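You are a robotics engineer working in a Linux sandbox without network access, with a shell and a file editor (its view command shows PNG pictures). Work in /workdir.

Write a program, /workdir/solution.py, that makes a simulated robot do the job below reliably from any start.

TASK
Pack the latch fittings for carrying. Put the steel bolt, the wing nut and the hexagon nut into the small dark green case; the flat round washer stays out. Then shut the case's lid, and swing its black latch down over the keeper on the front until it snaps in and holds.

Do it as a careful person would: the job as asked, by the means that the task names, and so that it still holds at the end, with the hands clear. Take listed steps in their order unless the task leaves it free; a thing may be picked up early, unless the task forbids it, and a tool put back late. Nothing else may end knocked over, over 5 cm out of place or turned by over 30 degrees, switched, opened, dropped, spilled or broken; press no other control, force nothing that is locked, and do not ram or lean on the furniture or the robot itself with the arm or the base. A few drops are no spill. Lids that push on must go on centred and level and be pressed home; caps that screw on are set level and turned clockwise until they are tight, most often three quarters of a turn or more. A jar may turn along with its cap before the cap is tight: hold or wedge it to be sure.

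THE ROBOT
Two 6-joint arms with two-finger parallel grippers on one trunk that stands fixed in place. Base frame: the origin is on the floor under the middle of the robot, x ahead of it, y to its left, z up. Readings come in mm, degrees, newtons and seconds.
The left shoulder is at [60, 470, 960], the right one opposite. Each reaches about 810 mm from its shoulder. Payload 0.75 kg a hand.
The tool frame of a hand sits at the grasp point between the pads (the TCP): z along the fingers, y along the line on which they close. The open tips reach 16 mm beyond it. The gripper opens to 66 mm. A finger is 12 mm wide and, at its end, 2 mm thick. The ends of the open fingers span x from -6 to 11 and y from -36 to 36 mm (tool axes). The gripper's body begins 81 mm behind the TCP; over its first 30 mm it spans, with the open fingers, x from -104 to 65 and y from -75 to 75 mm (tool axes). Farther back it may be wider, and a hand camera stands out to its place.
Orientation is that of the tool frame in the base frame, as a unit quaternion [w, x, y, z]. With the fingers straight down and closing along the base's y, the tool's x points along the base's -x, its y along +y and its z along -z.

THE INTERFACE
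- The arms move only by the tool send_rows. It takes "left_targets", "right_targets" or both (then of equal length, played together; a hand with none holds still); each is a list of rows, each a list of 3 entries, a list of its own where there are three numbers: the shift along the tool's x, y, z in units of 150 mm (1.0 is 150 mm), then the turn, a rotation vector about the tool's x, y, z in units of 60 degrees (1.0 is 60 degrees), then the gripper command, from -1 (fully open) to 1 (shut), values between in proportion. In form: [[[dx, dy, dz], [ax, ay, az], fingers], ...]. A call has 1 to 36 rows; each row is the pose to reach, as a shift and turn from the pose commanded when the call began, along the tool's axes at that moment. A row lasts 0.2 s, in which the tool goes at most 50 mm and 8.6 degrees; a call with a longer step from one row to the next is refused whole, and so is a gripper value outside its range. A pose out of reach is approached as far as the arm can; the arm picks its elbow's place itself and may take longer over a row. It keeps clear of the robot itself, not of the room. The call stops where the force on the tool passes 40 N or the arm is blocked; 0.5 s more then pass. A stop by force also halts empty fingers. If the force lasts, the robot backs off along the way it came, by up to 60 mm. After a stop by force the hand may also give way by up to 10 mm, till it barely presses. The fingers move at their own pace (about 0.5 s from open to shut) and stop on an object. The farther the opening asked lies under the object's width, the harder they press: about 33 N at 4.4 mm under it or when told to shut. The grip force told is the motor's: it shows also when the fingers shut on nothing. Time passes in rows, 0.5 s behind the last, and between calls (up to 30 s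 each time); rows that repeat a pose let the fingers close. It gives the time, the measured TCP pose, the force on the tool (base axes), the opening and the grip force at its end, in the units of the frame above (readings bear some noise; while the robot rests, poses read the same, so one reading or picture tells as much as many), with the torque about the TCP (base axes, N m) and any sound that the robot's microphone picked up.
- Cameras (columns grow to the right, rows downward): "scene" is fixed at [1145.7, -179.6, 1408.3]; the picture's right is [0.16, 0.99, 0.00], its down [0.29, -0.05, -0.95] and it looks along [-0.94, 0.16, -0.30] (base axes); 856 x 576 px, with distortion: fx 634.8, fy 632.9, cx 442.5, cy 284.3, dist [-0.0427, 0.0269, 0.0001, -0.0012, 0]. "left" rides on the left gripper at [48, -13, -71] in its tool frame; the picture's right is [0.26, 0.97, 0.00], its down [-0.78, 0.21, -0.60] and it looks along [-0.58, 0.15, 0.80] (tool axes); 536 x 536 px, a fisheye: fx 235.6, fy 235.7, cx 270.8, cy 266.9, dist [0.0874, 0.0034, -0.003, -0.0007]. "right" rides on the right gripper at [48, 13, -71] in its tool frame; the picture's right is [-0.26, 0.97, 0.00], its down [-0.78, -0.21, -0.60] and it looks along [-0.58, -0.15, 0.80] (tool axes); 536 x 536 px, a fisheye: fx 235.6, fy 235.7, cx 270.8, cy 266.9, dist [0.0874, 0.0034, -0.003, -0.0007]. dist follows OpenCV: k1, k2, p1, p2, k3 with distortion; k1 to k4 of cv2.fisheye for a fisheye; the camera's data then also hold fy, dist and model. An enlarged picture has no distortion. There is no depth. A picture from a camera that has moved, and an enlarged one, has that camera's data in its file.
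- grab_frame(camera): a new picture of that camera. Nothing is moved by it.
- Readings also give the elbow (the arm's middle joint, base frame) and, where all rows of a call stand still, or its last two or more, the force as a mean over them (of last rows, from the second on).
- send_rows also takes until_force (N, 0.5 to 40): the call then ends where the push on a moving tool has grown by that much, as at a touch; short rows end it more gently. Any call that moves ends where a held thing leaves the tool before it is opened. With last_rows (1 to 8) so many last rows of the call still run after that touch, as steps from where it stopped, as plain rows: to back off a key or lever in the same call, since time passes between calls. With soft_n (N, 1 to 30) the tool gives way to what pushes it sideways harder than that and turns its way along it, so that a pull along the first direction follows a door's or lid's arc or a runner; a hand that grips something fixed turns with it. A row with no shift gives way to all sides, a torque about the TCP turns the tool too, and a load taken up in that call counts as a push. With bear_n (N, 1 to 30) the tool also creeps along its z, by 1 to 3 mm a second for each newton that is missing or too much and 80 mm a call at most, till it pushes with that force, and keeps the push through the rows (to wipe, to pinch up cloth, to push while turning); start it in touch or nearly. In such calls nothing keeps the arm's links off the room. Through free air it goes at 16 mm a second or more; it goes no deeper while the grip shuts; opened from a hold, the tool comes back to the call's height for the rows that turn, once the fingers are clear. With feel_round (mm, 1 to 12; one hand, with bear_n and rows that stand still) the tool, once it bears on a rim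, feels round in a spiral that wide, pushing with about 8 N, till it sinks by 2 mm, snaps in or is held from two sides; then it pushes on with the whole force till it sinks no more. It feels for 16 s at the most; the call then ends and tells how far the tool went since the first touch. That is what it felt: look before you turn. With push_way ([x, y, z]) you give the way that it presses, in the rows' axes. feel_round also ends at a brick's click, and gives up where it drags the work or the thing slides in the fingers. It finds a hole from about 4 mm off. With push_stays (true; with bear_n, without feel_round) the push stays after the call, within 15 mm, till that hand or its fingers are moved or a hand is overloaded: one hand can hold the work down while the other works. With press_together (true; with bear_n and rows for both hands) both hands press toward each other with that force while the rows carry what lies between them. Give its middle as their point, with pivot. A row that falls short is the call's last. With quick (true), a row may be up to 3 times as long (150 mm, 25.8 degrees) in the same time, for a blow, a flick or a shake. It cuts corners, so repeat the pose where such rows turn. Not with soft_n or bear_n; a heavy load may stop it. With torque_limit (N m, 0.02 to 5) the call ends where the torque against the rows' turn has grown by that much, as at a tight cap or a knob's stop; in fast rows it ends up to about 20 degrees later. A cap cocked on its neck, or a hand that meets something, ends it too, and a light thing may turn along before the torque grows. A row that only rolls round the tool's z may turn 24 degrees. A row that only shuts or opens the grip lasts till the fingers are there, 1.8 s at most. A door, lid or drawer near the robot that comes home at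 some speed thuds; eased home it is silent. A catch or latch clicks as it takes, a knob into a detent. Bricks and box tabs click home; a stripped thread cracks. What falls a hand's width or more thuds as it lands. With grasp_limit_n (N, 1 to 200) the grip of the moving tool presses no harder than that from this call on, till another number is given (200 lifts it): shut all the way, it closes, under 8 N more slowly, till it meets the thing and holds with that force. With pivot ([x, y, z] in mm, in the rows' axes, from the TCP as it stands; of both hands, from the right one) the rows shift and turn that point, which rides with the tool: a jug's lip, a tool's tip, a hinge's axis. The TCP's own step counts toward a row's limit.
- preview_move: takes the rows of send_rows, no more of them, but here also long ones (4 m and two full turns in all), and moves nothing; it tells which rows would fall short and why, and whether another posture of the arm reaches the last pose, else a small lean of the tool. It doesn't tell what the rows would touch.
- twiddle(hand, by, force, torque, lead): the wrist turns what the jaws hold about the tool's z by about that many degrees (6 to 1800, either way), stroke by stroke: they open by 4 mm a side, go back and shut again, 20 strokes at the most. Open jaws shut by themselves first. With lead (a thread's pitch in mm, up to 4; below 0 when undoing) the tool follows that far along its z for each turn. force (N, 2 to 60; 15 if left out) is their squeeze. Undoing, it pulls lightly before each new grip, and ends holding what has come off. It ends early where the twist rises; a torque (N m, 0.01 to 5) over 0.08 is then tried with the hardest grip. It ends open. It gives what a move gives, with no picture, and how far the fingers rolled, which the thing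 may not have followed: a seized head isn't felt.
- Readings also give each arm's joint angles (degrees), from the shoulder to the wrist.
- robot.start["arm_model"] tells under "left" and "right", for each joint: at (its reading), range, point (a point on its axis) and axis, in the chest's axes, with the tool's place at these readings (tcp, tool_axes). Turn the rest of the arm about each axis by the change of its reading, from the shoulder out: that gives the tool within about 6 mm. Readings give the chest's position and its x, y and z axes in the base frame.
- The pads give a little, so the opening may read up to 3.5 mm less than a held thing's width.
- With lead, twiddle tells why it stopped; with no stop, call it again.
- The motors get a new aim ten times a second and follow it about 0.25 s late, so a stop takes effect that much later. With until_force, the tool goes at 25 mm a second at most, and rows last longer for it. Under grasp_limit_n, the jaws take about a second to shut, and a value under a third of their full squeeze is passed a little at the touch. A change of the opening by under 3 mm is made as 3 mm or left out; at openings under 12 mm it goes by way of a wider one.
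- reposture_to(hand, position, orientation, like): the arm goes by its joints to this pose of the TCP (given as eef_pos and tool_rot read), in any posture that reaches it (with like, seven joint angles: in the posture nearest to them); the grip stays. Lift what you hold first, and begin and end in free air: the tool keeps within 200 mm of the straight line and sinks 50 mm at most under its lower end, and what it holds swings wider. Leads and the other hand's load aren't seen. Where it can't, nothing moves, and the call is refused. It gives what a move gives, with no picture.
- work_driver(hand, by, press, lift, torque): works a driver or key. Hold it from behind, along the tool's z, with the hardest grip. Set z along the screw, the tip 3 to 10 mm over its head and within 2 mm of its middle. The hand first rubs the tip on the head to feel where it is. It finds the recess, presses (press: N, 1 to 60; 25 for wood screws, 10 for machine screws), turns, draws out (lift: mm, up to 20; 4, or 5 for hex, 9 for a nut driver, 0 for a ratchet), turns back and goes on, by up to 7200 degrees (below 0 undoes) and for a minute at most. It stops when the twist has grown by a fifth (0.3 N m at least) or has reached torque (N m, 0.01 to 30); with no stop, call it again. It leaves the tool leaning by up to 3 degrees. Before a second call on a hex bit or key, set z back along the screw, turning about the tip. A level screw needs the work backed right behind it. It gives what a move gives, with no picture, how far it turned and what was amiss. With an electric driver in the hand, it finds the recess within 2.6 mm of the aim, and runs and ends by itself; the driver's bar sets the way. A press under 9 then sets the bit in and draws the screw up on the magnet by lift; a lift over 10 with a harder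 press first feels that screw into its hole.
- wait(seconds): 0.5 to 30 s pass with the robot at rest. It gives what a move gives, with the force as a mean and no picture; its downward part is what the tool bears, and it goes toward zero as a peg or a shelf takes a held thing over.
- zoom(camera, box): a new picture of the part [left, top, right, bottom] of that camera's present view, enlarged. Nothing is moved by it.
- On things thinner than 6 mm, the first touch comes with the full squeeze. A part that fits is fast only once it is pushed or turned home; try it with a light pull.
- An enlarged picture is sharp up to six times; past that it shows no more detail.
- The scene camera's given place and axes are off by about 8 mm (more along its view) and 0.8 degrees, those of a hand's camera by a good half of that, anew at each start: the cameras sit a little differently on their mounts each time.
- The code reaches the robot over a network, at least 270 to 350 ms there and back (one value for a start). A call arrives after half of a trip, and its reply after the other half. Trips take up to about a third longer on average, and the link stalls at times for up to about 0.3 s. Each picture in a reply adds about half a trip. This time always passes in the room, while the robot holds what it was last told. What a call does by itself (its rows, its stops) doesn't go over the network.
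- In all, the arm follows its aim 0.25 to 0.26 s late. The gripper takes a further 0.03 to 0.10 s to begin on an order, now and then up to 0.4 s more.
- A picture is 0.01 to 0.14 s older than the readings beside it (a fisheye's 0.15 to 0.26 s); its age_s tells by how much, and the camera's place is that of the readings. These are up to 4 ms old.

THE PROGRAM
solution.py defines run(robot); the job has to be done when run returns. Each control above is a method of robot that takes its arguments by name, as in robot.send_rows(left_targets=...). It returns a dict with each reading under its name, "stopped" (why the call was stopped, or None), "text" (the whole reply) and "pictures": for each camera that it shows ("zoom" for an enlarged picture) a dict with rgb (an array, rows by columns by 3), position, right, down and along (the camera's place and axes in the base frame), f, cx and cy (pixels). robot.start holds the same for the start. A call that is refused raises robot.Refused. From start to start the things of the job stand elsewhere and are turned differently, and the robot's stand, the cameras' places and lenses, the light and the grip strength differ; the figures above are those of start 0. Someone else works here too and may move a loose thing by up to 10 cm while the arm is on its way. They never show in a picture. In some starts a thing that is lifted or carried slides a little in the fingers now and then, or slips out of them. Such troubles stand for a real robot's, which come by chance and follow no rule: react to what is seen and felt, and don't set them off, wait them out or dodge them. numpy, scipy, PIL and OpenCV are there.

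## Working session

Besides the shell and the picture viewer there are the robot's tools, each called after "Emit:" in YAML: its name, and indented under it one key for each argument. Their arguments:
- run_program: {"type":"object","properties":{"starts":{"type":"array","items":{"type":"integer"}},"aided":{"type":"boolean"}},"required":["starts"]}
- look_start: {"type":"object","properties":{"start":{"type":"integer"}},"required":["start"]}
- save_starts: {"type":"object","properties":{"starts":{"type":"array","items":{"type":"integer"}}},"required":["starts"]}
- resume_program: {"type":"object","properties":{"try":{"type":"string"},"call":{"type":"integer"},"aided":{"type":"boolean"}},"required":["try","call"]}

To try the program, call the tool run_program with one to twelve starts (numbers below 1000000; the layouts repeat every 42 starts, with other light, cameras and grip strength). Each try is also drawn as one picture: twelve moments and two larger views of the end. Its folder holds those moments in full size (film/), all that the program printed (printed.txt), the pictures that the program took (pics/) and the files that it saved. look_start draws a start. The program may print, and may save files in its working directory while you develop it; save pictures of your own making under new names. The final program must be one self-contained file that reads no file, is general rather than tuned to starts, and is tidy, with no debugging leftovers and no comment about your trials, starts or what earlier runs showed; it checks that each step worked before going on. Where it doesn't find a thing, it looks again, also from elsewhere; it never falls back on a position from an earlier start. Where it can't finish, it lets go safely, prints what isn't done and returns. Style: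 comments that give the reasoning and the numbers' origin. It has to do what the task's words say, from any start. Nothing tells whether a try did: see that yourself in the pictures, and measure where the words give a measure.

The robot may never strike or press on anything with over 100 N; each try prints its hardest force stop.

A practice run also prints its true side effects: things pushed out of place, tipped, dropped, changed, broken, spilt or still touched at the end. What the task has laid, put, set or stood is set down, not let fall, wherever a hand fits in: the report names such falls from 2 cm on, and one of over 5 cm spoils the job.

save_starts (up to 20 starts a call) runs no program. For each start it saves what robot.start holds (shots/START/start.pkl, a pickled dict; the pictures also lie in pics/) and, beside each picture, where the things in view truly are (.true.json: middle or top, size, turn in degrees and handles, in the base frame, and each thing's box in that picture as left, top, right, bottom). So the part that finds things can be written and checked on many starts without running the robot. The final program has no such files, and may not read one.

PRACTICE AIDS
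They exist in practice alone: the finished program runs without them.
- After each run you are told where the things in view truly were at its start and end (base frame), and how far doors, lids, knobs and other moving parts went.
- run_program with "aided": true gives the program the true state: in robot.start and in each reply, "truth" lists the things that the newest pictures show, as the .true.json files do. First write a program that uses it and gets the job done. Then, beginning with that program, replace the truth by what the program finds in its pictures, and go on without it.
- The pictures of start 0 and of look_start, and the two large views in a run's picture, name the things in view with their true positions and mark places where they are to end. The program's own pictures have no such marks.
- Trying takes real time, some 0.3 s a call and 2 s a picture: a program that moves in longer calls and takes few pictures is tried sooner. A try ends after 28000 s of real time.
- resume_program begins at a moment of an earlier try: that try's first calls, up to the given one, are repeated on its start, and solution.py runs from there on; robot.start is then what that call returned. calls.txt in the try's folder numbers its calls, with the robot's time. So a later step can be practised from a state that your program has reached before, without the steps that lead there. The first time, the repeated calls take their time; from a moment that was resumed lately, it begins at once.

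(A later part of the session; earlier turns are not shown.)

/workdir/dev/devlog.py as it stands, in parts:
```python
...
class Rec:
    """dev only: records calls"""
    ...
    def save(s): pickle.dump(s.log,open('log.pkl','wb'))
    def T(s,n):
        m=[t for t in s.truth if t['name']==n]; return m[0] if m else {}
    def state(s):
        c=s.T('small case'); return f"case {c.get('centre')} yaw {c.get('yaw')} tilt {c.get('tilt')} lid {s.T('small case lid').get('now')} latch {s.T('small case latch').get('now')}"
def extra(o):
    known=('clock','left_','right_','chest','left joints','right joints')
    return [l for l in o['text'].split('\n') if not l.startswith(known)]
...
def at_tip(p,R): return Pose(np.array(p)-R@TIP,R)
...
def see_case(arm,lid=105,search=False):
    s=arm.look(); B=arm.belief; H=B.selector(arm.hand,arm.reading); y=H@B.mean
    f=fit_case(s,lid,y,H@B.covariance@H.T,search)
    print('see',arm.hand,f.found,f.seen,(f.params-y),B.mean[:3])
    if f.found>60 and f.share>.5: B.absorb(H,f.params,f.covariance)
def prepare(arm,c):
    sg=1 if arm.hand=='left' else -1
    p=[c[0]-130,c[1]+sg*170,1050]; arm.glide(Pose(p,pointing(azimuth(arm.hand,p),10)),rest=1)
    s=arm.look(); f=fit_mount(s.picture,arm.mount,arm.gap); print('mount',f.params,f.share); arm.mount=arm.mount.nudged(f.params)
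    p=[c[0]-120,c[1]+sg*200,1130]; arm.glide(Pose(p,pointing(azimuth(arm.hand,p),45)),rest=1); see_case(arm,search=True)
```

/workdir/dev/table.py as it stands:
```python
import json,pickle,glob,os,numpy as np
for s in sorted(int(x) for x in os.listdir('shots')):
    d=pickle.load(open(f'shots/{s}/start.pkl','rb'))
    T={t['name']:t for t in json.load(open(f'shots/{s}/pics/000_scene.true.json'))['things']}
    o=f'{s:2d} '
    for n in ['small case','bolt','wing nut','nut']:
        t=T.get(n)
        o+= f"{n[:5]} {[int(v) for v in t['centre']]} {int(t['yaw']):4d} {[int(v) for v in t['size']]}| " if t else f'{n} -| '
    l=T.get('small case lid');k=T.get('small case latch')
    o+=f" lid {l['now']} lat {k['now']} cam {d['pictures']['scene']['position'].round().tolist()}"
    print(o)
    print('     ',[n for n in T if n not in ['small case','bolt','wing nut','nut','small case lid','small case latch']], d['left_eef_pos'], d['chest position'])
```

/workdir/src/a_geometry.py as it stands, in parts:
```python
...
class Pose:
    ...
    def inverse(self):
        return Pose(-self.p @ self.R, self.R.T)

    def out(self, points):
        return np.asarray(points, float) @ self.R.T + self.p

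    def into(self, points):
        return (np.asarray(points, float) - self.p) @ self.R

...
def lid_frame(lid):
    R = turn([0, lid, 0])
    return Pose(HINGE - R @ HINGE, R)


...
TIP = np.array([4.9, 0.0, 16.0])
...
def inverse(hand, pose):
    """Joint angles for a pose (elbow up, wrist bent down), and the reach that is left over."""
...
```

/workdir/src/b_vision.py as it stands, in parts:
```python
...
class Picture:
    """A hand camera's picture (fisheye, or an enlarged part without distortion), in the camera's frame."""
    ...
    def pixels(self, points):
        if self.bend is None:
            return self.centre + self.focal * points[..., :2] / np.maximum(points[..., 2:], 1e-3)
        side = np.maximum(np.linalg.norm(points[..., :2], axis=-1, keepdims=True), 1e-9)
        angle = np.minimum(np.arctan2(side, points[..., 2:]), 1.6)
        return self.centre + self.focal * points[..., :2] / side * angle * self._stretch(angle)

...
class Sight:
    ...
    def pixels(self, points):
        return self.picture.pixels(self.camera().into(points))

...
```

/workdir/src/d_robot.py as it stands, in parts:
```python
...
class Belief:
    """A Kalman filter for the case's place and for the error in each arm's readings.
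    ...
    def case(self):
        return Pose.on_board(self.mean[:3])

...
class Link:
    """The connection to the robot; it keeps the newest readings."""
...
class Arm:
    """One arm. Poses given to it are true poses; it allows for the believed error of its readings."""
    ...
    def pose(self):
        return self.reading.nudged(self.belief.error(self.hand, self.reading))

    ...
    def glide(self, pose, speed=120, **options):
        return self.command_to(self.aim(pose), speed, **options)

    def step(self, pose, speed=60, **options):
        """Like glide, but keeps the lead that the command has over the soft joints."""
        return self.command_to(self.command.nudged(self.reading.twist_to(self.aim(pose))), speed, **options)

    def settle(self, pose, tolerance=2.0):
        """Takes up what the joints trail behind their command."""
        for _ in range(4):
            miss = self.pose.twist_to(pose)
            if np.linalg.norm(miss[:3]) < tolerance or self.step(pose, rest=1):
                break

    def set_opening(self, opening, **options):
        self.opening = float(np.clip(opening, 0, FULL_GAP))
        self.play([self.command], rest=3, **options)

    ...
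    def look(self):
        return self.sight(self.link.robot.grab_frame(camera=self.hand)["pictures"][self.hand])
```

```bash
cd /workdir && cat src/d_robot.py dev/devlog.py dev/exp3.py dev/mont.py
```

```text
# ---------------------------------------------------------------------------
# The robot: what is believed about its errors, and how its arms are moved
# ---------------------------------------------------------------------------

class Belief:
    """A Kalman filter for the case's place and for the error in each arm's readings.

    An arm's error is taken as fixed offsets of its joints plus a remainder at the tool, which drifts
    as the arm moves. State: the case (x, y, yaw), then per arm 6 offsets and 6 for the remainder.
    """
    FIRST = {"left": 3, "right": 15}

    def __init__(self):
        arm = [0.7, 1.2, 1.2, 2, 2, 3] + [4, 4, 4, 0.6, 0.6, 0.6]      # gives the stated 2 to 6 degrees
        self.mean = np.r_[450.0, 0, 0, np.zeros(24)]
        self.covariance = np.diag(np.r_[300, 300, 30, arm, arm] ** 2.0)

    @property
    def case(self):
        return Pose.on_board(self.mean[:3])

    def selector(self, hand, reading):
        """The map from the state to this reading's error (6) and the case's place (3)."""
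        first, H = self.FIRST[hand], np.zeros((9, len(self.mean)))
        H[:6, first:first + 6] = joint_jacobian(hand, inverse(hand, reading)[0])
        H[:6, first + 6:first + 12] = np.eye(6)
        H[6:, :3] = np.eye(3)
        return H

    def error(self, hand, reading):
        return self.selector(hand, reading)[:6] @ self.mean

    def drift(self, hand, twist):
        # Between looks 250 mm apart the remainder changes by about 3 mm and half a degree.
        share = min(1.0, 0.05 + np.linalg.norm(twist * [1, 1, 1, 3, 3, 3]) / 250)
        index = self.FIRST[hand] + 6 + np.arange(6)
        self.covariance[index, index] += share * np.array([3, 3, 3, 0.5, 0.5, 0.5]) ** 2

    def loosen_case(self, shift, yaw):
        self.covariance[[0, 1, 2], [0, 1, 2]] += np.array([shift, shift, yaw], float) ** 2

    def absorb(self, H, mean, covariance):
        """Takes over a fit that began from this belief's prior for H @ state."""
        prior = H @ self.covariance @ H.T
        gain = self.covariance @ H.T @ np.linalg.inv(prior)
        self.mean = self.mean + gain @ (mean - H @ self.mean)
        self.covariance = self.covariance - gain @ (prior - covariance) @ gain.T
        self.covariance = (self.covariance + self.covariance.T) / 2


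class Link:
    """The connection to the robot; it keeps the newest readings."""

    def __init__(self, robot):
        self.robot, self.readings = robot, robot.start

    def send_rows(self, **arguments):
        self.readings = self.robot.send_rows(**arguments)
        return self.readings


class Arm:
    """One arm. Poses given to it are true poses; it allows for the believed error of its readings."""

    def __init__(self, link, belief, hand):
        self.link, self.belief, self.hand = link, belief, hand
        self.command = self.home = self.last_look = self.reading
        self.mount = self.reading.inverse() @ Picture(link.readings["pictures"][hand]).told
        self.opening = FULL_GAP

    @property
    def reading(self):
        w, x, y, z = self.link.readings[self.hand + "_tool_rot"]
        return Pose(self.link.readings[self.hand + "_eef_pos"], Rotation.from_quat([x, y, z, w]).as_matrix())

    @property
    def pose(self):
        return self.reading.nudged(self.belief.error(self.hand, self.reading))

    @property
    def gap(self):
        return self.link.readings[self.hand + "_finger_gap"]

    def aim(self, pose):
        """The reading at which the tool truly has this pose."""
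        aim = pose
        for _ in range(2):
            aim = pose.nudged(-self.belief.error(self.hand, aim))
        return aim

    def play(self, commands, rest=0, **options):
        """Sends poses as rows, 0.2 s apart. Returns why the robot stopped early, or None."""
        commands = list(commands) + list(commands[-1:]) * rest
        while commands:
            rows = []
            for pose in commands[:36]:
                step = self.command.inverse() @ pose
                rotation = turn_between(np.eye(3), step.R)
                if np.linalg.norm(rotation) > 150:      # a rotation vector folds over at half a turn
                    break
                rows.append([(step.p / 150).tolist(), (rotation / 60).tolist(), 1 - 2 * self.opening / FULL_GAP])
            reply = self.link.send_rows(**{self.hand + "_targets": rows}, **options)
            if reply["stopped"]:
                self.command = self.reading
                return reply["stopped"]
            self.command, commands = commands[len(rows) - 1], commands[len(rows):]
        return None

    def command_to(self, goal, speed, rest=0, **options):
        """A straight move with a soft start and end; the rows stay under the robot's 50 mm and 8.6 degrees."""
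        twist = self.command.twist_to(goal)
        count = int(np.ceil(max(np.linalg.norm(twist[:3]) / (0.2 * speed), np.linalg.norm(twist[3:]) / 4.5, 1)))
        shares = (1 - np.cos(np.linspace(0, np.pi, count + 1)[1:])) / 2
        return self.play([self.command.nudged(share * twist) for share in shares], rest, **options)

    def glide(self, pose, speed=120, **options):
        return self.command_to(self.aim(pose), speed, **options)

    def step(self, pose, speed=60, **options):
        """Like glide, but keeps the lead that the command has over the soft joints."""
        return self.command_to(self.command.nudged(self.reading.twist_to(self.aim(pose))), speed, **options)

    def settle(self, pose, tolerance=2.0):
        """Takes up what the joints trail behind their command."""
        for _ in range(4):
            miss = self.pose.twist_to(pose)
            if np.linalg.norm(miss[:3]) < tolerance or self.step(pose, rest=1):
                break

    def set_opening(self, opening, **options):
        self.opening = float(np.clip(opening, 0, FULL_GAP))
        self.play([self.command], rest=3, **options)

    def sight(self, data):
        self.belief.drift(self.hand, self.last_look.twist_to(self.reading))
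        self.last_look = self.reading
        H = self.belief.selector(self.hand, self.reading)[:6]
        return Sight(Picture(data), self.reading, self.mount, self.gap, H @ self.belief.mean, H @ self.belief.covariance @ H.T)

    def look(self):
        return self.sight(self.link.robot.grab_frame(camera=self.hand)["pictures"][self.hand])


import pickle, time
np.set_printoptions(linewidth=200, suppress=True, precision=1)
class Rec:
    """dev only: records calls"""
    def __init__(s, robot):
        s.r=robot; s.start=robot.start; s.Refused=robot.Refused; s.log=[('start',{},robot.start)]; s.truth=robot.start.get('truth',[])
    def __getattr__(s, name):
        def call(**kw):
            o=getattr(s.r,name)(**kw); s.log.append((name,kw,o)); s.truth=o.get('truth') or s.truth
            return o
        return call
    def save(s): pickle.dump(s.log,open('log.pkl','wb'))
    def T(s,n):
        m=[t for t in s.truth if t['name']==n]; return m[0] if m else {}
    def state(s):
        c=s.T('small case'); return f"case {c.get('centre')} yaw {c.get('yaw')} tilt {c.get('tilt')} lid {s.T('small case lid').get('now')} latch {s.T('small case latch').get('now')}"
def extra(o):
    known=('clock','left_','right_','chest','left joints','right joints')
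    return [l for l in o['text'].split('\n') if not l.startswith(known)]
DOWN=np.diag([-1.,1,-1])
def pointing(az,tilt,roll=0): return turn([0,0,az])@turn([0,-tilt,0])@DOWN@turn([0,0,roll])
def at_tip(p,R): return Pose(np.array(p)-R@TIP,R)
def azimuth(h,p): d=np.array(p)-SHOULDER[h]; return np.degrees(np.arctan2(d[1],d[0]))
def see_case(arm,lid=105,search=False):
    s=arm.look(); B=arm.belief; H=B.selector(arm.hand,arm.reading); y=H@B.mean
    f=fit_case(s,lid,y,H@B.covariance@H.T,search)
    print('see',arm.hand,f.found,f.seen,(f.params-y),B.mean[:3])
    if f.found>60 and f.share>.5: B.absorb(H,f.params,f.covariance)
def prepare(arm,c):
    sg=1 if arm.hand=='left' else -1
    p=[c[0]-130,c[1]+sg*170,1050]; arm.glide(Pose(p,pointing(azimuth(arm.hand,p),10)),rest=1)
    s=arm.look(); f=fit_mount(s.picture,arm.mount,arm.gap); print('mount',f.params,f.share); arm.mount=arm.mount.nudged(f.params)
    p=[c[0]-120,c[1]+sg*200,1130]; arm.glide(Pose(p,pointing(azimuth(arm.hand,p),45)),rest=1); see_case(arm,search=True)
def run(robot):
    robot=Rec(robot); link=Link(robot); B=Belief(); L=Arm(link,B,'left')
    c=robot.T('small case')['centre']; prepare(L,c)
    def P(p,az,tilt): return B.case@at_tip(p,pointing(az,tilt))
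    def rep(t): print(t,B.case.into(L.pose.out(TIP)),'gap',L.gap,'F',np.round(link.readings['left_ft_force']),robot.state(),extra(link.readings))
    def zs():
        p=Picture(robot.start['pictures']['scene']); u=p.pixels(p.told.into(B.case.out([0,0,130]))); h=p.focal[0]*170/np.linalg.norm(p.told.p-B.case.p)
        robot.zoom(camera='scene',box=[int(u[0]-h),int(u[1]-h),int(u[0]+h),int(u[1]+h)])
    L.glide(P([-20,20,240],-15,70),rest=1); see_case(L)
    L.glide(P([60,0,235],-15,70),rest=1); see_case(L); print(inverse('left',L.reading))
    g=np.array([128,0,212.]); L.glide(P(g,-15,70),60); L.settle(P(g,-15,70)); rep('at'); L.look(); zs()
    L.set_opening(0,grasp_limit_n=6); L.play([L.command],rest=4); rep('shut'); L.look()
    g0=lid_frame(105).into(g-[7,0,0])
    for a in (95,85,75,65):
        L.step(P(lid_frame(a).out(g0)+[7,0,0],-15,70),40); rep(a)
    L.look(); zs()
    L.set_opening(66); rep('open'); L.play([L.command],rest=5); rep('wait'); L.look(); zs()
    robot.save()
import sys,cv2,numpy as np
def mont(files,out,cols=3,scale=1.0,labels=None):
    ims=[]
    for i,f in enumerate(files):
        im=cv2.imread(f) if isinstance(f,str) else f
        im=cv2.resize(im,None,fx=scale,fy=scale,interpolation=cv2.INTER_AREA if scale<1 else cv2.INTER_CUBIC)
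        if labels: cv2.putText(im,str(labels[i]),(5,20),0,0.6,(0,0,255),2)
        ims.append(im)
    h=max(i.shape[0] for i in ims);w=max(i.shape[1] for i in ims)
    rows=(len(ims)+cols-1)//cols
    M=np.zeros((rows*h,cols*w,3),np.uint8)
    for i,im in enumerate(ims):
        M[i//cols*h:i//cols*h+im.shape[0],i%cols*w:i%cols*w+im.shape[1]]=im
    cv2.imwrite(out,M)
```

```bash
cd /workdir && cat runs/009_start23/printed.txt | cut -c1-260; ls runs/009_start23 runs/009_start23/pics; python dev/table.py | cut -c1-200; cat runs/009_start23/calls.txt | cut -c1-150 | head -50
```

```text
mount [ 3.7 -0.9 -2.6 -0.  -0.2  0.1] 1.0
see left 393 419 [  2.2  -2.9  16.2  -2.7  -2.2   0.2 -25.6  51.2   0.3] [450.   0.   0.]
see left 230 262 [ -0.3 -11.   -9.3   2.3   1.1  -1.8   0.6  -8.5  -1.1] [424.4  51.2   0.3]
see left 111 112 [ 2.1 -0.7  0.5  0.4  0.4 -0.2 -0.3 -1.  -0.5] [425.   42.7  -0.8]
(array([-58.4,  14.8,  77. ,  64. ,  49. , -72.1]), np.float64(96.8650629581403))
at [128.   -0.5 211.6] gap 66.1 F [-13.  14.  -6.] case [410.0, 49.0, 958.0] yaw -92.0 tilt 0 lid 105.0 latch 80.0 []
shut [129.2  -0.7 212.8] gap 31.9 F [-10.  14.   0.] case [411.0, 50.0, 958.0] yaw -91.0 tilt 0 lid 105.0 latch 80.0 []
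95 [111.3  -1.  211.5] gap 31.9 F [ 14. -15.   6.] case [393.0, 51.0, 958.0] yaw -92.0 tilt 0 lid 105.0 latch 80.0 []
85 [ 77.8  -2.3 211.6] gap 31.9 F [ 14. -16.   3.] case [360.0, 51.0, 959.0] yaw -92.0 tilt 0 lid 104.9 latch 80.0 []
75 [ 51.7  -1.8 220.2] gap 31.9 F [ 12. -17.   2.] case [342.0, 48.0, 962.0] yaw -92.0 tilt 3 lid 104.7 latch 80.0 []
65 [ 28.9  -0.8 215.9] gap 31.9 F [ 11. -17.   2.] case [318.0, 49.0, 960.0] yaw -92.0 tilt 1 lid 102.4 latch 80.0 []
open [ 28.2  -0.1 217.8] gap 65.8 F [  7. -11.   0.] case [318.0, 49.0, 958.0] yaw -92.0 tilt 0 lid 105.0 latch 80.0 []
wait [ 28.2  -0.1 217.8] gap 65.8 F [  8. -12.  -0.] case [318.0, 49.0, 958.0] yaw -92.0 tilt 0 lid 105.0 latch 80.0 []
runs/009_start23:
calls.txt
film
film.png
log.pkl
pics
printed.txt
solution.py

runs/009_start23/pics:
000_left.json
000_left.png
000_right.json
000_right.png
000_scene.json
000_scene.png
002_left.json
002_left.png
005_left.json
005_left.png
007_left.json
007_left.png
010_left.json
010_left.png
014_left.json
014_left.png
015_zoom.json
015_zoom.png
019_left.json
019_left.png
025_left.json
025_left.png
026_zoom.json
026_zoom.png
030_left.json
030_left.png
031_zoom.json
031_zoom.png
 0 small [405, 66, 958]  -84 [150, 130, 75]| bolt [360, 289, 930]   89 [58, 20, 17]| wing  [292, -53, 931]  144 [38, 12, 19]| nut [473, 324, 925]   71 [19, 16, 8]|  lid 105.0 lat 80.0 cam [1146.0, -18
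      ['glue spreader', 'used sanding disc', 'grinder pad', 'cut-off glue bottle'] [300.3, 469.7, 1157.5] [0.1, 0.0, 959.9]
 1 small [475, 56, 958]  -98 [150, 130, 75]| bolt [405, 249, 930] -127 [58, 20, 17]| wing  [516, -149, 931] -177 [38, 12, 19]| nut [464, 229, 925]  121 [19, 16, 8]|  lid 105.0 lat 80.0 cam [1182.0, 27
      ['glue spreader', 'used sanding disc', 'grinder pad', 'cut-off glue bottle'] [300.1, 470.2, 1158.1] [0.0, -0.1, 960.0]
 2 small [446, 53, 958]  -89 [150, 130, 75]| bolt [381, 296, 930]   17 [58, 20, 17]| wing  [430, -155, 931]  -53 [38, 12, 19]| nut [617, 192, 925]  163 [19, 16, 8]|  lid 105.0 lat 80.0 cam [1166.0, -4
      ['glue spreader', 'used sanding disc', 'grinder pad', 'cut-off glue bottle'] [300.2, 470.3, 1157.8] [-0.1, 0.1, 960.2]
 3 small [472, -43, 958]  -91 [150, 130, 75]| bolt [421, 170, 930]   46 [58, 20, 17]| wing  [524, -256, 931]   85 [38, 12, 19]| nut [603, 152, 925]   17 [19, 16, 8]|  lid 105.0 lat 80.0 cam [918.0, 69
      ['glue spreader', 'used sanding disc', 'grinder pad', 'cut-off glue bottle', 'washer', 'laminate chip'] [300.1, 469.5, 1157.0] [0.1, 0.1, 960.1]
 4 small [435, 0, 958]  -90 [150, 130, 75]| bolt [334, 219, 930]  100 [58, 20, 17]| wing  [370, -228, 931]  -48 [38, 12, 19]| nut [557, 179, 925]  141 [19, 16, 8]|  lid 105.0 lat 80.0 cam [984.0, -986
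      ['glue spreader', 'used sanding disc', 'grinder pad', 'cut-off glue bottle', 'washer', 'laminate chip'] [299.9, 470.6, 1157.0] [-0.0, 0.0, 960.1]
 5 small [435, 0, 958]  -90 [150, 130, 75]| bolt [312, 253, 930]   85 [58, 20, 17]| wing  [348, -149, 931]   19 [38, 12, 19]| nut [566, 186, 925]   56 [19, 16, 8]|  lid 105.0 lat 80.0 cam [1116.0, -31
      ['glue spreader', 'used sanding disc', 'grinder pad', 'cut-off glue bottle', 'washer', 'laminate chip'] [300.2, 469.8, 1156.7] [0.1, -0.1, 960.1]
 6 small [421, 49, 958]  -98 [150, 130, 75]| bolt [398, 203, 930]  134 [58, 20, 17]| wing  [378, -183, 931]  -48 [38, 12, 19]| nut [340, 192, 925]   52 [19, 16, 8]|  lid 105.0 lat 80.0 cam [1120.0, 31
      ['glue spreader', 'used sanding disc', 'grinder pad', 'cut-off glue bottle'] [300.3, 469.8, 1157.1] [-0.1, -0.2, 959.9]
 7 small [401, 11, 958]  -95 [150, 130, 75]| bolt [463, 167, 930] -129 [58, 20, 17]| wing  [510, -214, 931]  -72 [38, 12, 19]| nut [412, 243, 925] -128 [19, 16, 8]|  lid 105.0 lat 80.0 cam [1177.0, -8
      ['glue spreader', 'used sanding disc', 'grinder pad'] [300.6, 470.4, 1157.1] [0.1, -0.1, 960.0]
 8 small [488, 61, 958]  -91 [150, 130, 75]| bolt [398, 199, 930]   74 [58, 20, 17]| wing  [325, -173, 931]  168 [38, 12, 19]| nut [394, 144, 925]   71 [19, 16, 8]|  lid 105.0 lat 80.0 cam [998.0, 567
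      ['glue spreader', 'used sanding disc', 'grinder pad', 'cut-off glue bottle'] [300.1, 470.5, 1157.2] [-0.0, 0.0, 960.0]
 9 small [342, 99, 958]  -94 [150, 130, 75]| bolt [326, 267, 930]  -37 [58, 20, 17]| wing  [381, -109, 931]  -75 [38, 12, 19]| nut [388, 219, 925] -155 [19, 16, 8]|  lid 105.0 lat 80.0 cam [1064.0, 93
      ['glue spreader', 'used sanding disc', 'grinder pad'] [300.4, 469.5, 1157.8] [0.1, -0.0, 960.1]
10 small [351, -39, 958]  -95 [150, 130, 75]| bolt [321, 223, 930] -148 [58, 20, 17]| wing  [475, -132, 931]  150 [38, 12, 19]| nut [609, 142, 925]  -26 [19, 16, 8]|  lid 105.0 lat 80.0 cam [1144.0, 8
      ['glue spreader', 'used sanding disc', 'grinder pad', 'cut-off glue bottle', 'washer', 'laminate chip'] [300.2, 469.6, 1157.2] [0.1, 0.0, 960.1]
11 small [450, 68, 958]  -98 [150, 130, 75]| bolt [433, 245, 930] -127 [58, 20, 17]| wing  [531, -142, 931] -133 [38, 12, 19]| nut [423, 327, 925]  -90 [19, 16, 8]|  lid 105.0 lat 80.0 cam [-71.0, 779
      ['glue spreader', 'used sanding disc', 'grinder pad', 'cut-off glue bottle'] [299.9, 470.6, 1157.6] [-0.1, 0.1, 959.9]
12 small [428, -28, 958]  -88 [150, 130, 75]| bolt [363, 176, 930]   63 [58, 20, 17]| wing  [536, -125, 931]  -83 [38, 12, 19]| nut [547, 132, 925] -103 [19, 16, 8]|  lid 105.0 lat 80.0 cam [954.0, 64
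      ['glue spreader', 'used sanding disc', 'grinder pad', 'cut-off glue bottle'] [300.1, 469.8, 1157.5] [0.2, -0.2, 960.0]
13 small [475, -212, 958]  -92 [150, 130, 75]| bolt [256, 72, 930]  147 [58, 20, 17]| wing  [242, -279, 931]   27 [38, 12, 19]| nut [352, 60, 925]  -42 [19, 16, 8]|  lid 105.0 lat 80.0 cam [843.0, -69
      ['glue spreader', 'washer', 'cut-off glue bottle', 'laminate chip', 'used sanding disc', 'grinder pad', 'staple gun lever'] [300.0, 469.8, 1157.7] [0.0, -0.0, 959.9]
14 small [458, 74, 958]  -90 [150, 130, 75]| bolt [419, 256, 930]   81 [58, 20, 17]| wing  [355, -145, 931] -136 [38, 12, 19]| nut [532, 271, 925] -179 [19, 16, 8]|  lid 105.0 lat 80.0 cam [882.0, 657
      ['glue spreader', 'used sanding disc', 'grinder pad'] [300.1, 470.2, 1157.5] [0.0, -0.1, 960.0]
15 small [468, -6, 958]  -81 [150, 130, 75]| bolt [466, 230, 930]  106 [58, 20, 17]| wing  [382, -240, 931] -121 [38, 12, 19]| nut [414, 150, 925]   25 [19, 16, 8]|  lid 105.0 lat 80.0 cam [1217.0, -1
      ['glue spreader', 'used sanding disc', 'grinder pad', 'cut-off glue bottle', 'washer', 'laminate chip'] [300.1, 469.8, 1156.9] [-0.0, 0.1, 960.1]
16 small [359, 15, 958]  -84 [150, 130, 75]| bolt [337, 265, 930]  176 [58, 20, 17]| wing  [479, -172, 931]   30 [38, 12, 19]| nut [547, 170, 925]  -71 [19, 16, 8]|  lid 105.0 lat 80.0 cam [807.0, 744
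      ['glue spreader', 'used sanding disc', 'grinder pad', 'cut-off glue bottle'] [300.3, 470.2, 1157.6] [-0.0, -0.1, 960.0]
17 small [406, 60, 958]  -88 [150, 130, 75]| bolt [365, 275, 930]   -3 [58, 20, 17]| wing  [465, -86, 931]   16 [38, 12, 19]| nut [495, 201, 925]  -74 [19, 16, 8]|  lid 105.0 lat 80.0 cam [-391.0, 502
      ['glue spreader', 'used sanding disc', 'grinder pad', 'cut-off glue bottle'] [300.2, 470.2, 1157.4] [0.2, 0.1, 960.0]
18 small [451, 28, 958]  -91 [150, 130, 75]| bolt [463, 277, 930]  -71 [58, 20, 17]| wing  [408, -185, 931]  -64 [38, 12, 19]| nut [522, 283, 925]   97 [19, 16, 8]|  lid 105.0 lat 80.0 cam [1157.0, -3
      ['glue spreader', 'used sanding disc', 'grinder pad', 'cut-off glue bottle'] [300.1, 469.8, 1157.7] [-0.2, -0.1, 959.9]
19 small [445, -76, 958]  -89 [150, 130, 75]| bolt [315, 202, 930]  108 [58, 20, 17]| wing  [300, -170, 931]   -7 [38, 12, 19]| nut [617, 157, 925]  174 [19, 16, 8]|  lid 105.0 lat 80.0 cam [1418.0, -
      ['glue spreader', 'used sanding disc', 'grinder pad', 'cut-off glue bottle', 'washer', 'laminate chip'] [300.2, 470.1, 1157.7] [0.0, 0.0, 960.0]
20 small [451, -17, 958]  -88 [150, 130, 75]| bolt [391, 220, 930]   55 [58, 20, 17]| wing  [315, -251, 931]  131 [38, 12, 19]| nut [545, 120, 925] -146 [19, 16, 8]|  lid 105.0 lat 80.0 cam [980.0, 54
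      ['glue spreader', 'used sanding disc', 'grinder pad', 'cut-off glue bottle', 'washer', 'laminate chip'] [300.2, 470.3, 1157.5] [-0.1, -0.1, 959.9]
21 small [527, -88, 958]  -95 [150, 130, 75]| bolt [466, 53, 930]  -27 [58, 20, 17]| wing  [349, -224, 931]  122 [38, 12, 19]| nut [582, 155, 925]  106 [19, 16, 8]|  lid 105.0 lat 80.0 cam [448.0, 840
      ['glue spreader', 'cut-off glue bottle', 'used sanding disc', 'laminate chip', 'grinder pad'] [300.2, 470.3, 1157.7] [0.2, 0.0, 959.9]
22 small [456, -83, 958]  -94 [150, 130, 75]| bolt [541, 174, 930]   42 [58, 20, 17]| wing  [639, -202, 931]  122 [38, 12, 19]| nut [675, 222, 925] -177 [19, 16, 8]|  lid 105.0 lat 80.0 cam [1411.0, 7
      ['glue spreader'] [300.4, 470.4, 1157.2] [-0.0, 0.1, 960.1]
23 small [410, 49, 958]  -92 [150, 130, 75]| bolt [306, 244, 930]   66 [58, 20, 17]| wing  [501, -112, 931] -122 [38, 12, 19]| nut [501, 167, 925]   30 [19, 16, 8]|  lid 105.0 lat 80.0 cam [895.0, -62
      ['glue spreader', 'used sanding disc', 'grinder pad', 'cut-off glue bottle', 'washer', 'laminate chip'] [300.1, 470.1, 1157.5] [-0.0, 0.1, 960.1]
24 small [480, 56, 958]  -98 [150, 130, 75]| bolt [516, 244, 930] -101 [58, 20, 17]| wing  [419, -138, 931] -149 [38, 12, 19]| nut [575, 203, 925] -160 [19, 16, 8]|  lid 105.0 lat 80.0 cam [1462.0, 42
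      ['glue spreader', 'used sanding disc', 'grinder pad', 'cut-off glue bottle'] [300.2, 469.8, 1157.4] [0.2, -0.1, 959.8]
25 small [379, -4, 958]  -82 [150, 130, 75]| bolt [292, 135, 930]   -6 [58, 20, 17]| wing  [351, -123, 931]  -36 [38, 12, 19]| nut [366, 163, 925]  111 [19, 16, 8]|  lid 105.0 lat 80.0 cam [221.0, -13
      ['glue spreader', 'used sanding disc', 'grinder pad', 'cut-off glue bottle', 'washer', 'laminate chip'] [299.9, 470.6, 1158.0] [0.0, -0.1, 959.9]
26 small [515, 81, 958]  -86 [150, 130, 75]| bolt [396, 312, 930]   -3 [58, 20, 17]| wing  [491, -59, 931]    3 [38, 12, 19]| nut [340, 224, 925]  166 [19, 16, 8]|  lid 105.0 lat 80.0 cam [444.0, -904
      ['glue spreader', 'used sanding disc', 'grinder pad', 'cut-off glue bottle'] [299.8, 470.0, 1158.3] [0.0, 0.0, 960.0]
27 small [435, 50, 958]  -90 [150, 130, 75]| bolt [423, 301, 930] -179 [58, 20, 17]| wing  [431, -71, 931] -143 [38, 12, 19]| nut [537, 186, 925] -176 [19, 16, 8]|  lid 105.0 lat 80.0 cam [1139.0, -39
      ['glue spreader', 'used sanding disc', 'grinder pad', 'cut-off glue bottle'] [300.2, 469.8, 1157.4] [0.1, -0.1, 959.9]
28 small [435, 50, 958]  -90 [150, 130, 75]| bolt [297, 103, 930]   25 [58, 20, 17]| wing  [542, -131, 931] -159 [38, 12, 19]| nut [436, 234, 925]  -50 [19, 16, 8]|  lid 105.0 lat 80.0 cam [1064.0, 89
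      ['glue spreader', 'used sanding disc', 'grinder pad', 'cut-off glue bottle'] [299.9, 469.9, 1157.4] [-0.1, 0.1, 959.9]
29 small [435, 50, 958]  -90 [150, 130, 75]| bolt [304, 185, 930] -115 [58, 20, 17]| wing  [431, -79, 931]  -47 [38, 12, 19]| nut [416, 267, 925]  -82 [19, 16, 8]|  lid 105.0 lat 80.0 cam [243.0, -39.
      ['glue spreader', 'used sanding disc', 'grinder pad', 'cut-off glue bottle'] [300.3, 470.3, 1157.1] [0.1, -0.2, 959.6]
30 small [435, 50, 958]  -90 [150, 130, 75]| bolt [494, 170, 930]    2 [58, 20, 17]| wing  [324, -83, 931] -127 [38, 12, 19]| nut [576, 329, 925]  158 [19, 16, 8]|  lid 105.0 lat 80.0 cam [1515.0, -20
      ['glue spreader', 'used sanding disc', 'grinder pad', 'cut-off glue bottle'] [300.3, 469.8, 1157.5] [-0.0, -0.1, 959.9]
31 small [375, 24, 958]  -95 [150, 130, 75]| bolt [303, 200, 930] -147 [58, 20, 17]| wing  [360, -177, 931]  -85 [38, 12, 19]| nut [488, 116, 925]  175 [19, 16, 8]|  lid 105.0 lat 80.0 cam [-56.0, 825
      ['glue spreader', 'used sanding disc', 'grinder pad', 'cut-off glue bottle', 'laminate chip'] [300.0, 469.2, 1157.5] [-0.3, 0.0, 959.9]
32 small [429, 144, 958]  -90 [150, 130, 75]| bolt [466, 311, 930]  174 [58, 20, 17]| wing  [350, -129, 931] -157 [38, 12, 19]| nut [545, 152, 925] -140 [19, 16, 8]|  lid 105.0 lat 80.0 cam [1429.0, -
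      ['glue spreader', 'used sanding disc', 'grinder pad'] [300.2, 470.5, 1158.2] [0.2, 0.0, 960.0]
33 small [486, 29, 958]  -88 [150, 130, 75]| bolt [407, 265, 930] -115 [58, 20, 17]| wing  [358, 23, 931]   12 [38, 12, 19]| nut [580, 217, 925] -179 [19, 16, 8]|  lid 105.0 lat 80.0 cam [926.0, -694.
      ['glue spreader', 'used sanding disc', 'grinder pad', 'cut-off glue bottle'] [300.3, 470.4, 1157.8] [-0.1, 0.1, 960.0]
34 small [454, 0, 958]  -98 [150, 130, 75]| bolt [528, 230, 930]  102 [58, 20, 17]| wing  [452, -195, 931]   31 [38, 12, 19]| nut [544, 111, 925]  122 [19, 16, 8]|  lid 105.0 lat 80.0 cam [499.0, 825.
      ['glue spreader', 'used sanding disc', 'grinder pad'] [300.4, 469.8, 1157.4] [0.0, 0.1, 959.9]
35 small [435, 50, 958]  -90 [150, 130, 75]| bolt [388, 264, 930]  -88 [58, 20, 17]| wing  [529, -116, 931]  -77 [38, 12, 19]| nut [630, 212, 925]  -16 [19, 16, 8]|  lid 105.0 lat 80.0 cam [1230.0, 84
      ['glue spreader', 'used sanding disc', 'grinder pad', 'cut-off glue bottle'] [300.3, 470.3, 1157.6] [0.0, -0.1, 960.1]
36 small [487, 48, 958]  -94 [150, 130, 75]| bolt [336, 309, 930]  178 [58, 20, 17]| wing  [310, -69, 931]  -93 [38, 12, 19]| nut [400, 323, 925] -141 [19, 16, 8]|  lid 105.0 lat 80.0 cam [1467.0, -43
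      ['glue spreader', 'used sanding disc', 'grinder pad', 'cut-off glue bottle'] [300.4, 469.9, 1157.9] [-0.0, 0.2, 960.0]
37 small [432, -35, 958]  -84 [150, 130, 75]| bolt [433, 181, 930]   -6 [58, 20, 17]| wing  [406, -279, 931]  125 [38, 12, 19]| nut [600, 122, 925]  176 [19, 16, 8]|  lid 105.0 lat 80.0 cam [1119.0, -
      ['glue spreader', 'used sanding disc', 'grinder pad', 'cut-off glue bottle', 'washer', 'laminate chip'] [299.9, 470.3, 1157.8] [0.0, -0.1, 959.9]
38 small [492, 83, 958]  -99 [150, 130, 75]| bolt [326, 214, 930]  -55 [58, 20, 17]| wing  [324, -182, 931]    8 [38, 12, 19]| nut [443, 307, 925]  125 [19, 16, 8]|  lid 105.0 lat 80.0 cam [-396.0, 49
      ['glue spreader', 'used sanding disc', 'grinder pad', 'cut-off glue bottle'] [300.3, 469.6, 1157.7] [-0.2, -0.0, 960.0]
39 small [397, -68, 958]  -81 [150, 130, 75]| bolt [324, 105, 930] -115 [58, 20, 17]| wing  [329, -265, 931] -155 [38, 12, 19]| nut [559, 222, 925]  167 [19, 16, 8]|  lid 105.0 lat 80.0 cam [-345.0, -
      ['glue spreader', 'used sanding disc', 'grinder pad', 'cut-off glue bottle', 'washer', 'laminate chip'] [300.2, 470.6, 1157.2] [-0.0, -0.1, 960.1]
40 small [447, 42, 958]  -86 [150, 130, 75]| bolt [398, 194, 930]   82 [58, 20, 17]| wing  [495, -203, 931]  -98 [38, 12, 19]| nut [591, 232, 925]  124 [19, 16, 8]|  lid 105.0 lat 80.0 cam [931.0, 711
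      ['glue spreader', 'used sanding disc', 'grinder pad'] [300.2, 470.3, 1157.4] [-0.2, -0.0, 960.2]
41 small [396, -57, 958]  -87 [150, 130, 75]| bolt [312, 235, 930]   -8 [58, 20, 17]| wing  [292, -98, 931]  -62 [38, 12, 19]| nut [334, 191, 925]  128 [19, 16, 8]|  lid 105.0 lat 80.0 cam [993.0, -47
      ['glue spreader', 'used sanding disc', 'grinder pad', 'cut-off glue bottle'] [300.4, 469.7, 1157.6] [-0.0, 0.1, 960.1]
42 small [405, 66, 958]  -84 [150, 130, 75]| bolt [360, 289, 930]   89 [58, 20, 17]| wing  [292, -53, 931]  144 [38, 12, 19]| nut [473, 324, 925]   71 [19, 16, 8]|  lid 105.0 lat 80.0 cam [-443.0, 507
      ['glue spreader', 'used sanding disc', 'grinder pad', 'cut-off glue bottle'] [300.3, 469.5, 1157.7] [-0.0, 0.0, 960.1]
43 small [475, 56, 958]  -98 [150, 130, 75]| bolt [405, 249, 930] -127 [58, 20, 17]| wing  [516, -149, 931] -177 [38, 12, 19]| nut [464, 229, 925]  121 [19, 16, 8]|  lid 105.0 lat 80.0 cam [955.0, 682
      ['glue spreader', 'used sanding disc', 'grinder pad', 'cut-off glue bottle'] [300.0, 470.1, 1158.1] [0.1, 0.0, 960.1]
44 small [446, 53, 958]  -89 [150, 130, 75]| bolt [381, 296, 930]   17 [58, 20, 17]| wing  [430, -155, 931]  -53 [38, 12, 19]| nut [617, 192, 925]  163 [19, 16, 8]|  lid 105.0 lat 80.0 cam [-86.0, 765
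      ['glue spreader', 'used sanding disc', 'grinder pad', 'cut-off glue bottle'] [300.2, 470.3, 1157.5] [0.0, 0.1, 959.8]
45 small [472, -43, 958]  -91 [150, 130, 75]| bolt [421, 170, 930]   46 [58, 20, 17]| wing  [524, -256, 931]   85 [38, 12, 19]| nut [603, 152, 925]   17 [19, 16, 8]|  lid 105.0 lat 80.0 cam [1153.0, 3
      ['glue spreader', 'used sanding disc', 'grinder pad', 'cut-off glue bottle', 'washer', 'laminate chip'] [300.3, 469.4, 1157.2] [0.0, 0.3, 960.0]
1 3.4 s send_rows
2 3.7 s grab_frame
3 7.0 s send_rows
4 7.4 s grab_frame
5 11.7 s send_rows
6 12.2 s grab_frame
7 14.4 s send_rows
8 14.8 s grab_frame
9 17.2 s send_rows
10 18.5 s send_rows
11 18.9 s grab_frame
12 19.4 s zoom
13 23.5 s send_rows
14 25.4 s send_rows
15 25.7 s grab_frame
16 27.6 s send_rows
17 29.5 s send_rows
18 31.2 s send_rows
19 32.7 s send_rows
20 33.1 s grab_frame
21 33.6 s zoom
22 35.7 s send_rows
23 37.8 s send_rows
24 38.2 s grab_frame
25 38.8 s zoom
```

View /workdir/runs/009_start23/film.png

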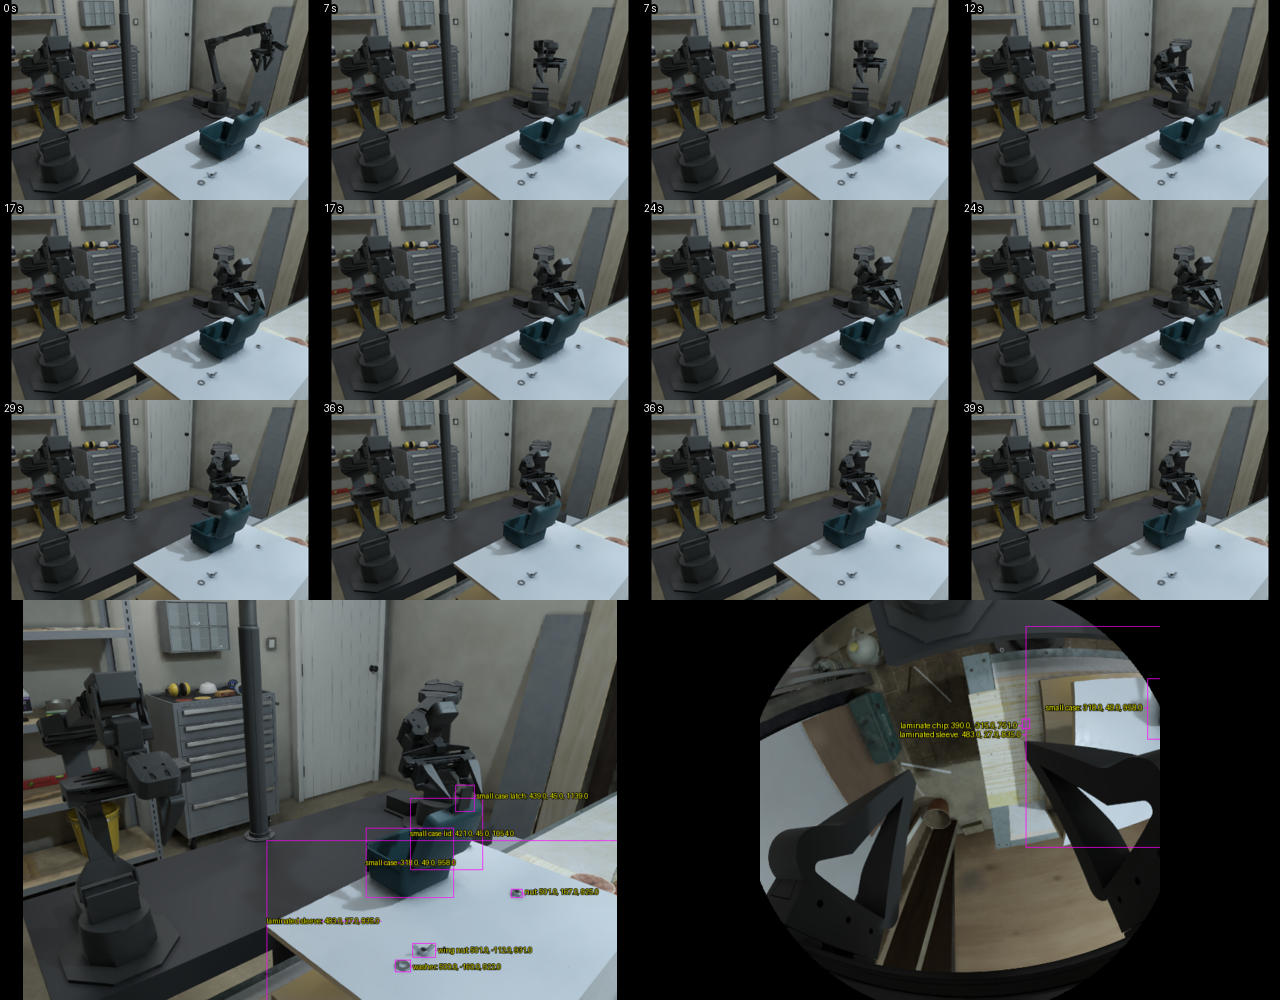

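```bash
cd /workdir && cat > dev/exp4.py <<'EOF'
def run(robot):
    robot=Rec(robot); link=Link(robot); B=Belief()
    c=robot.T('small case')['centre']; hand='left' if c[1]>-10 else 'right'; sg=1 if hand=='left' else -1
    L=Arm(link,B,hand); prepare(L,c)
    def rep(t): print(t,B.case.into(L.pose.out(TIP)),'gap',L.gap,'F',np.round(link.readings[hand+'_ft_force']),robot.state(),extra(link.readings))
    def zs():
        p=Picture(robot.start['pictures']['scene']); u=p.pixels(p.told.into(B.case.out([0,0,130]))); h=p.focal[0]*190/np.linalg.norm(p.told.p-B.case.p)
        robot.zoom(camera='scene',box=[int(u[0]-h),int(u[1]-h),int(u[0]+h),int(u[1]+h)])
    # in the shut lid's frame: z along -sg*y, x toward the front edge
    z=np.array([0,-sg,0.]); x=np.array([-1.,0,0]); R=np.array([x,np.cross(z,x),z]).T
    def P(a,y): return B.case@lid_frame(a)@at_tip([-30,sg*y,88.5],R)
    print(inverse(hand,P(105,150)),inverse(hand,P(105,45)),inverse(hand,P(15,45)))
    L.glide(P(105,170),rest=1); see_case(L)
    L.glide(P(105,110),rest=1); see_case(L)
    L.settle(P(105,100)); L.step(P(105,45)); L.settle(P(105,45)); rep('at'); L.look(); zs()
    L.set_opening(40); rep('40')
    for a in (95,85,75,60,45,30,15):
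        L.step(P(a,45),40); rep(a)
        if a in (60,15): L.look(); zs()
    L.step(P(15,110),40); rep('out'); L.look(); zs()
    robot.save()
EOF
cat src/a_geometry.py src/b_vision.py src/d_robot.py dev/devlog.py dev/exp4.py > solution.py
```

```text
(no output)
```

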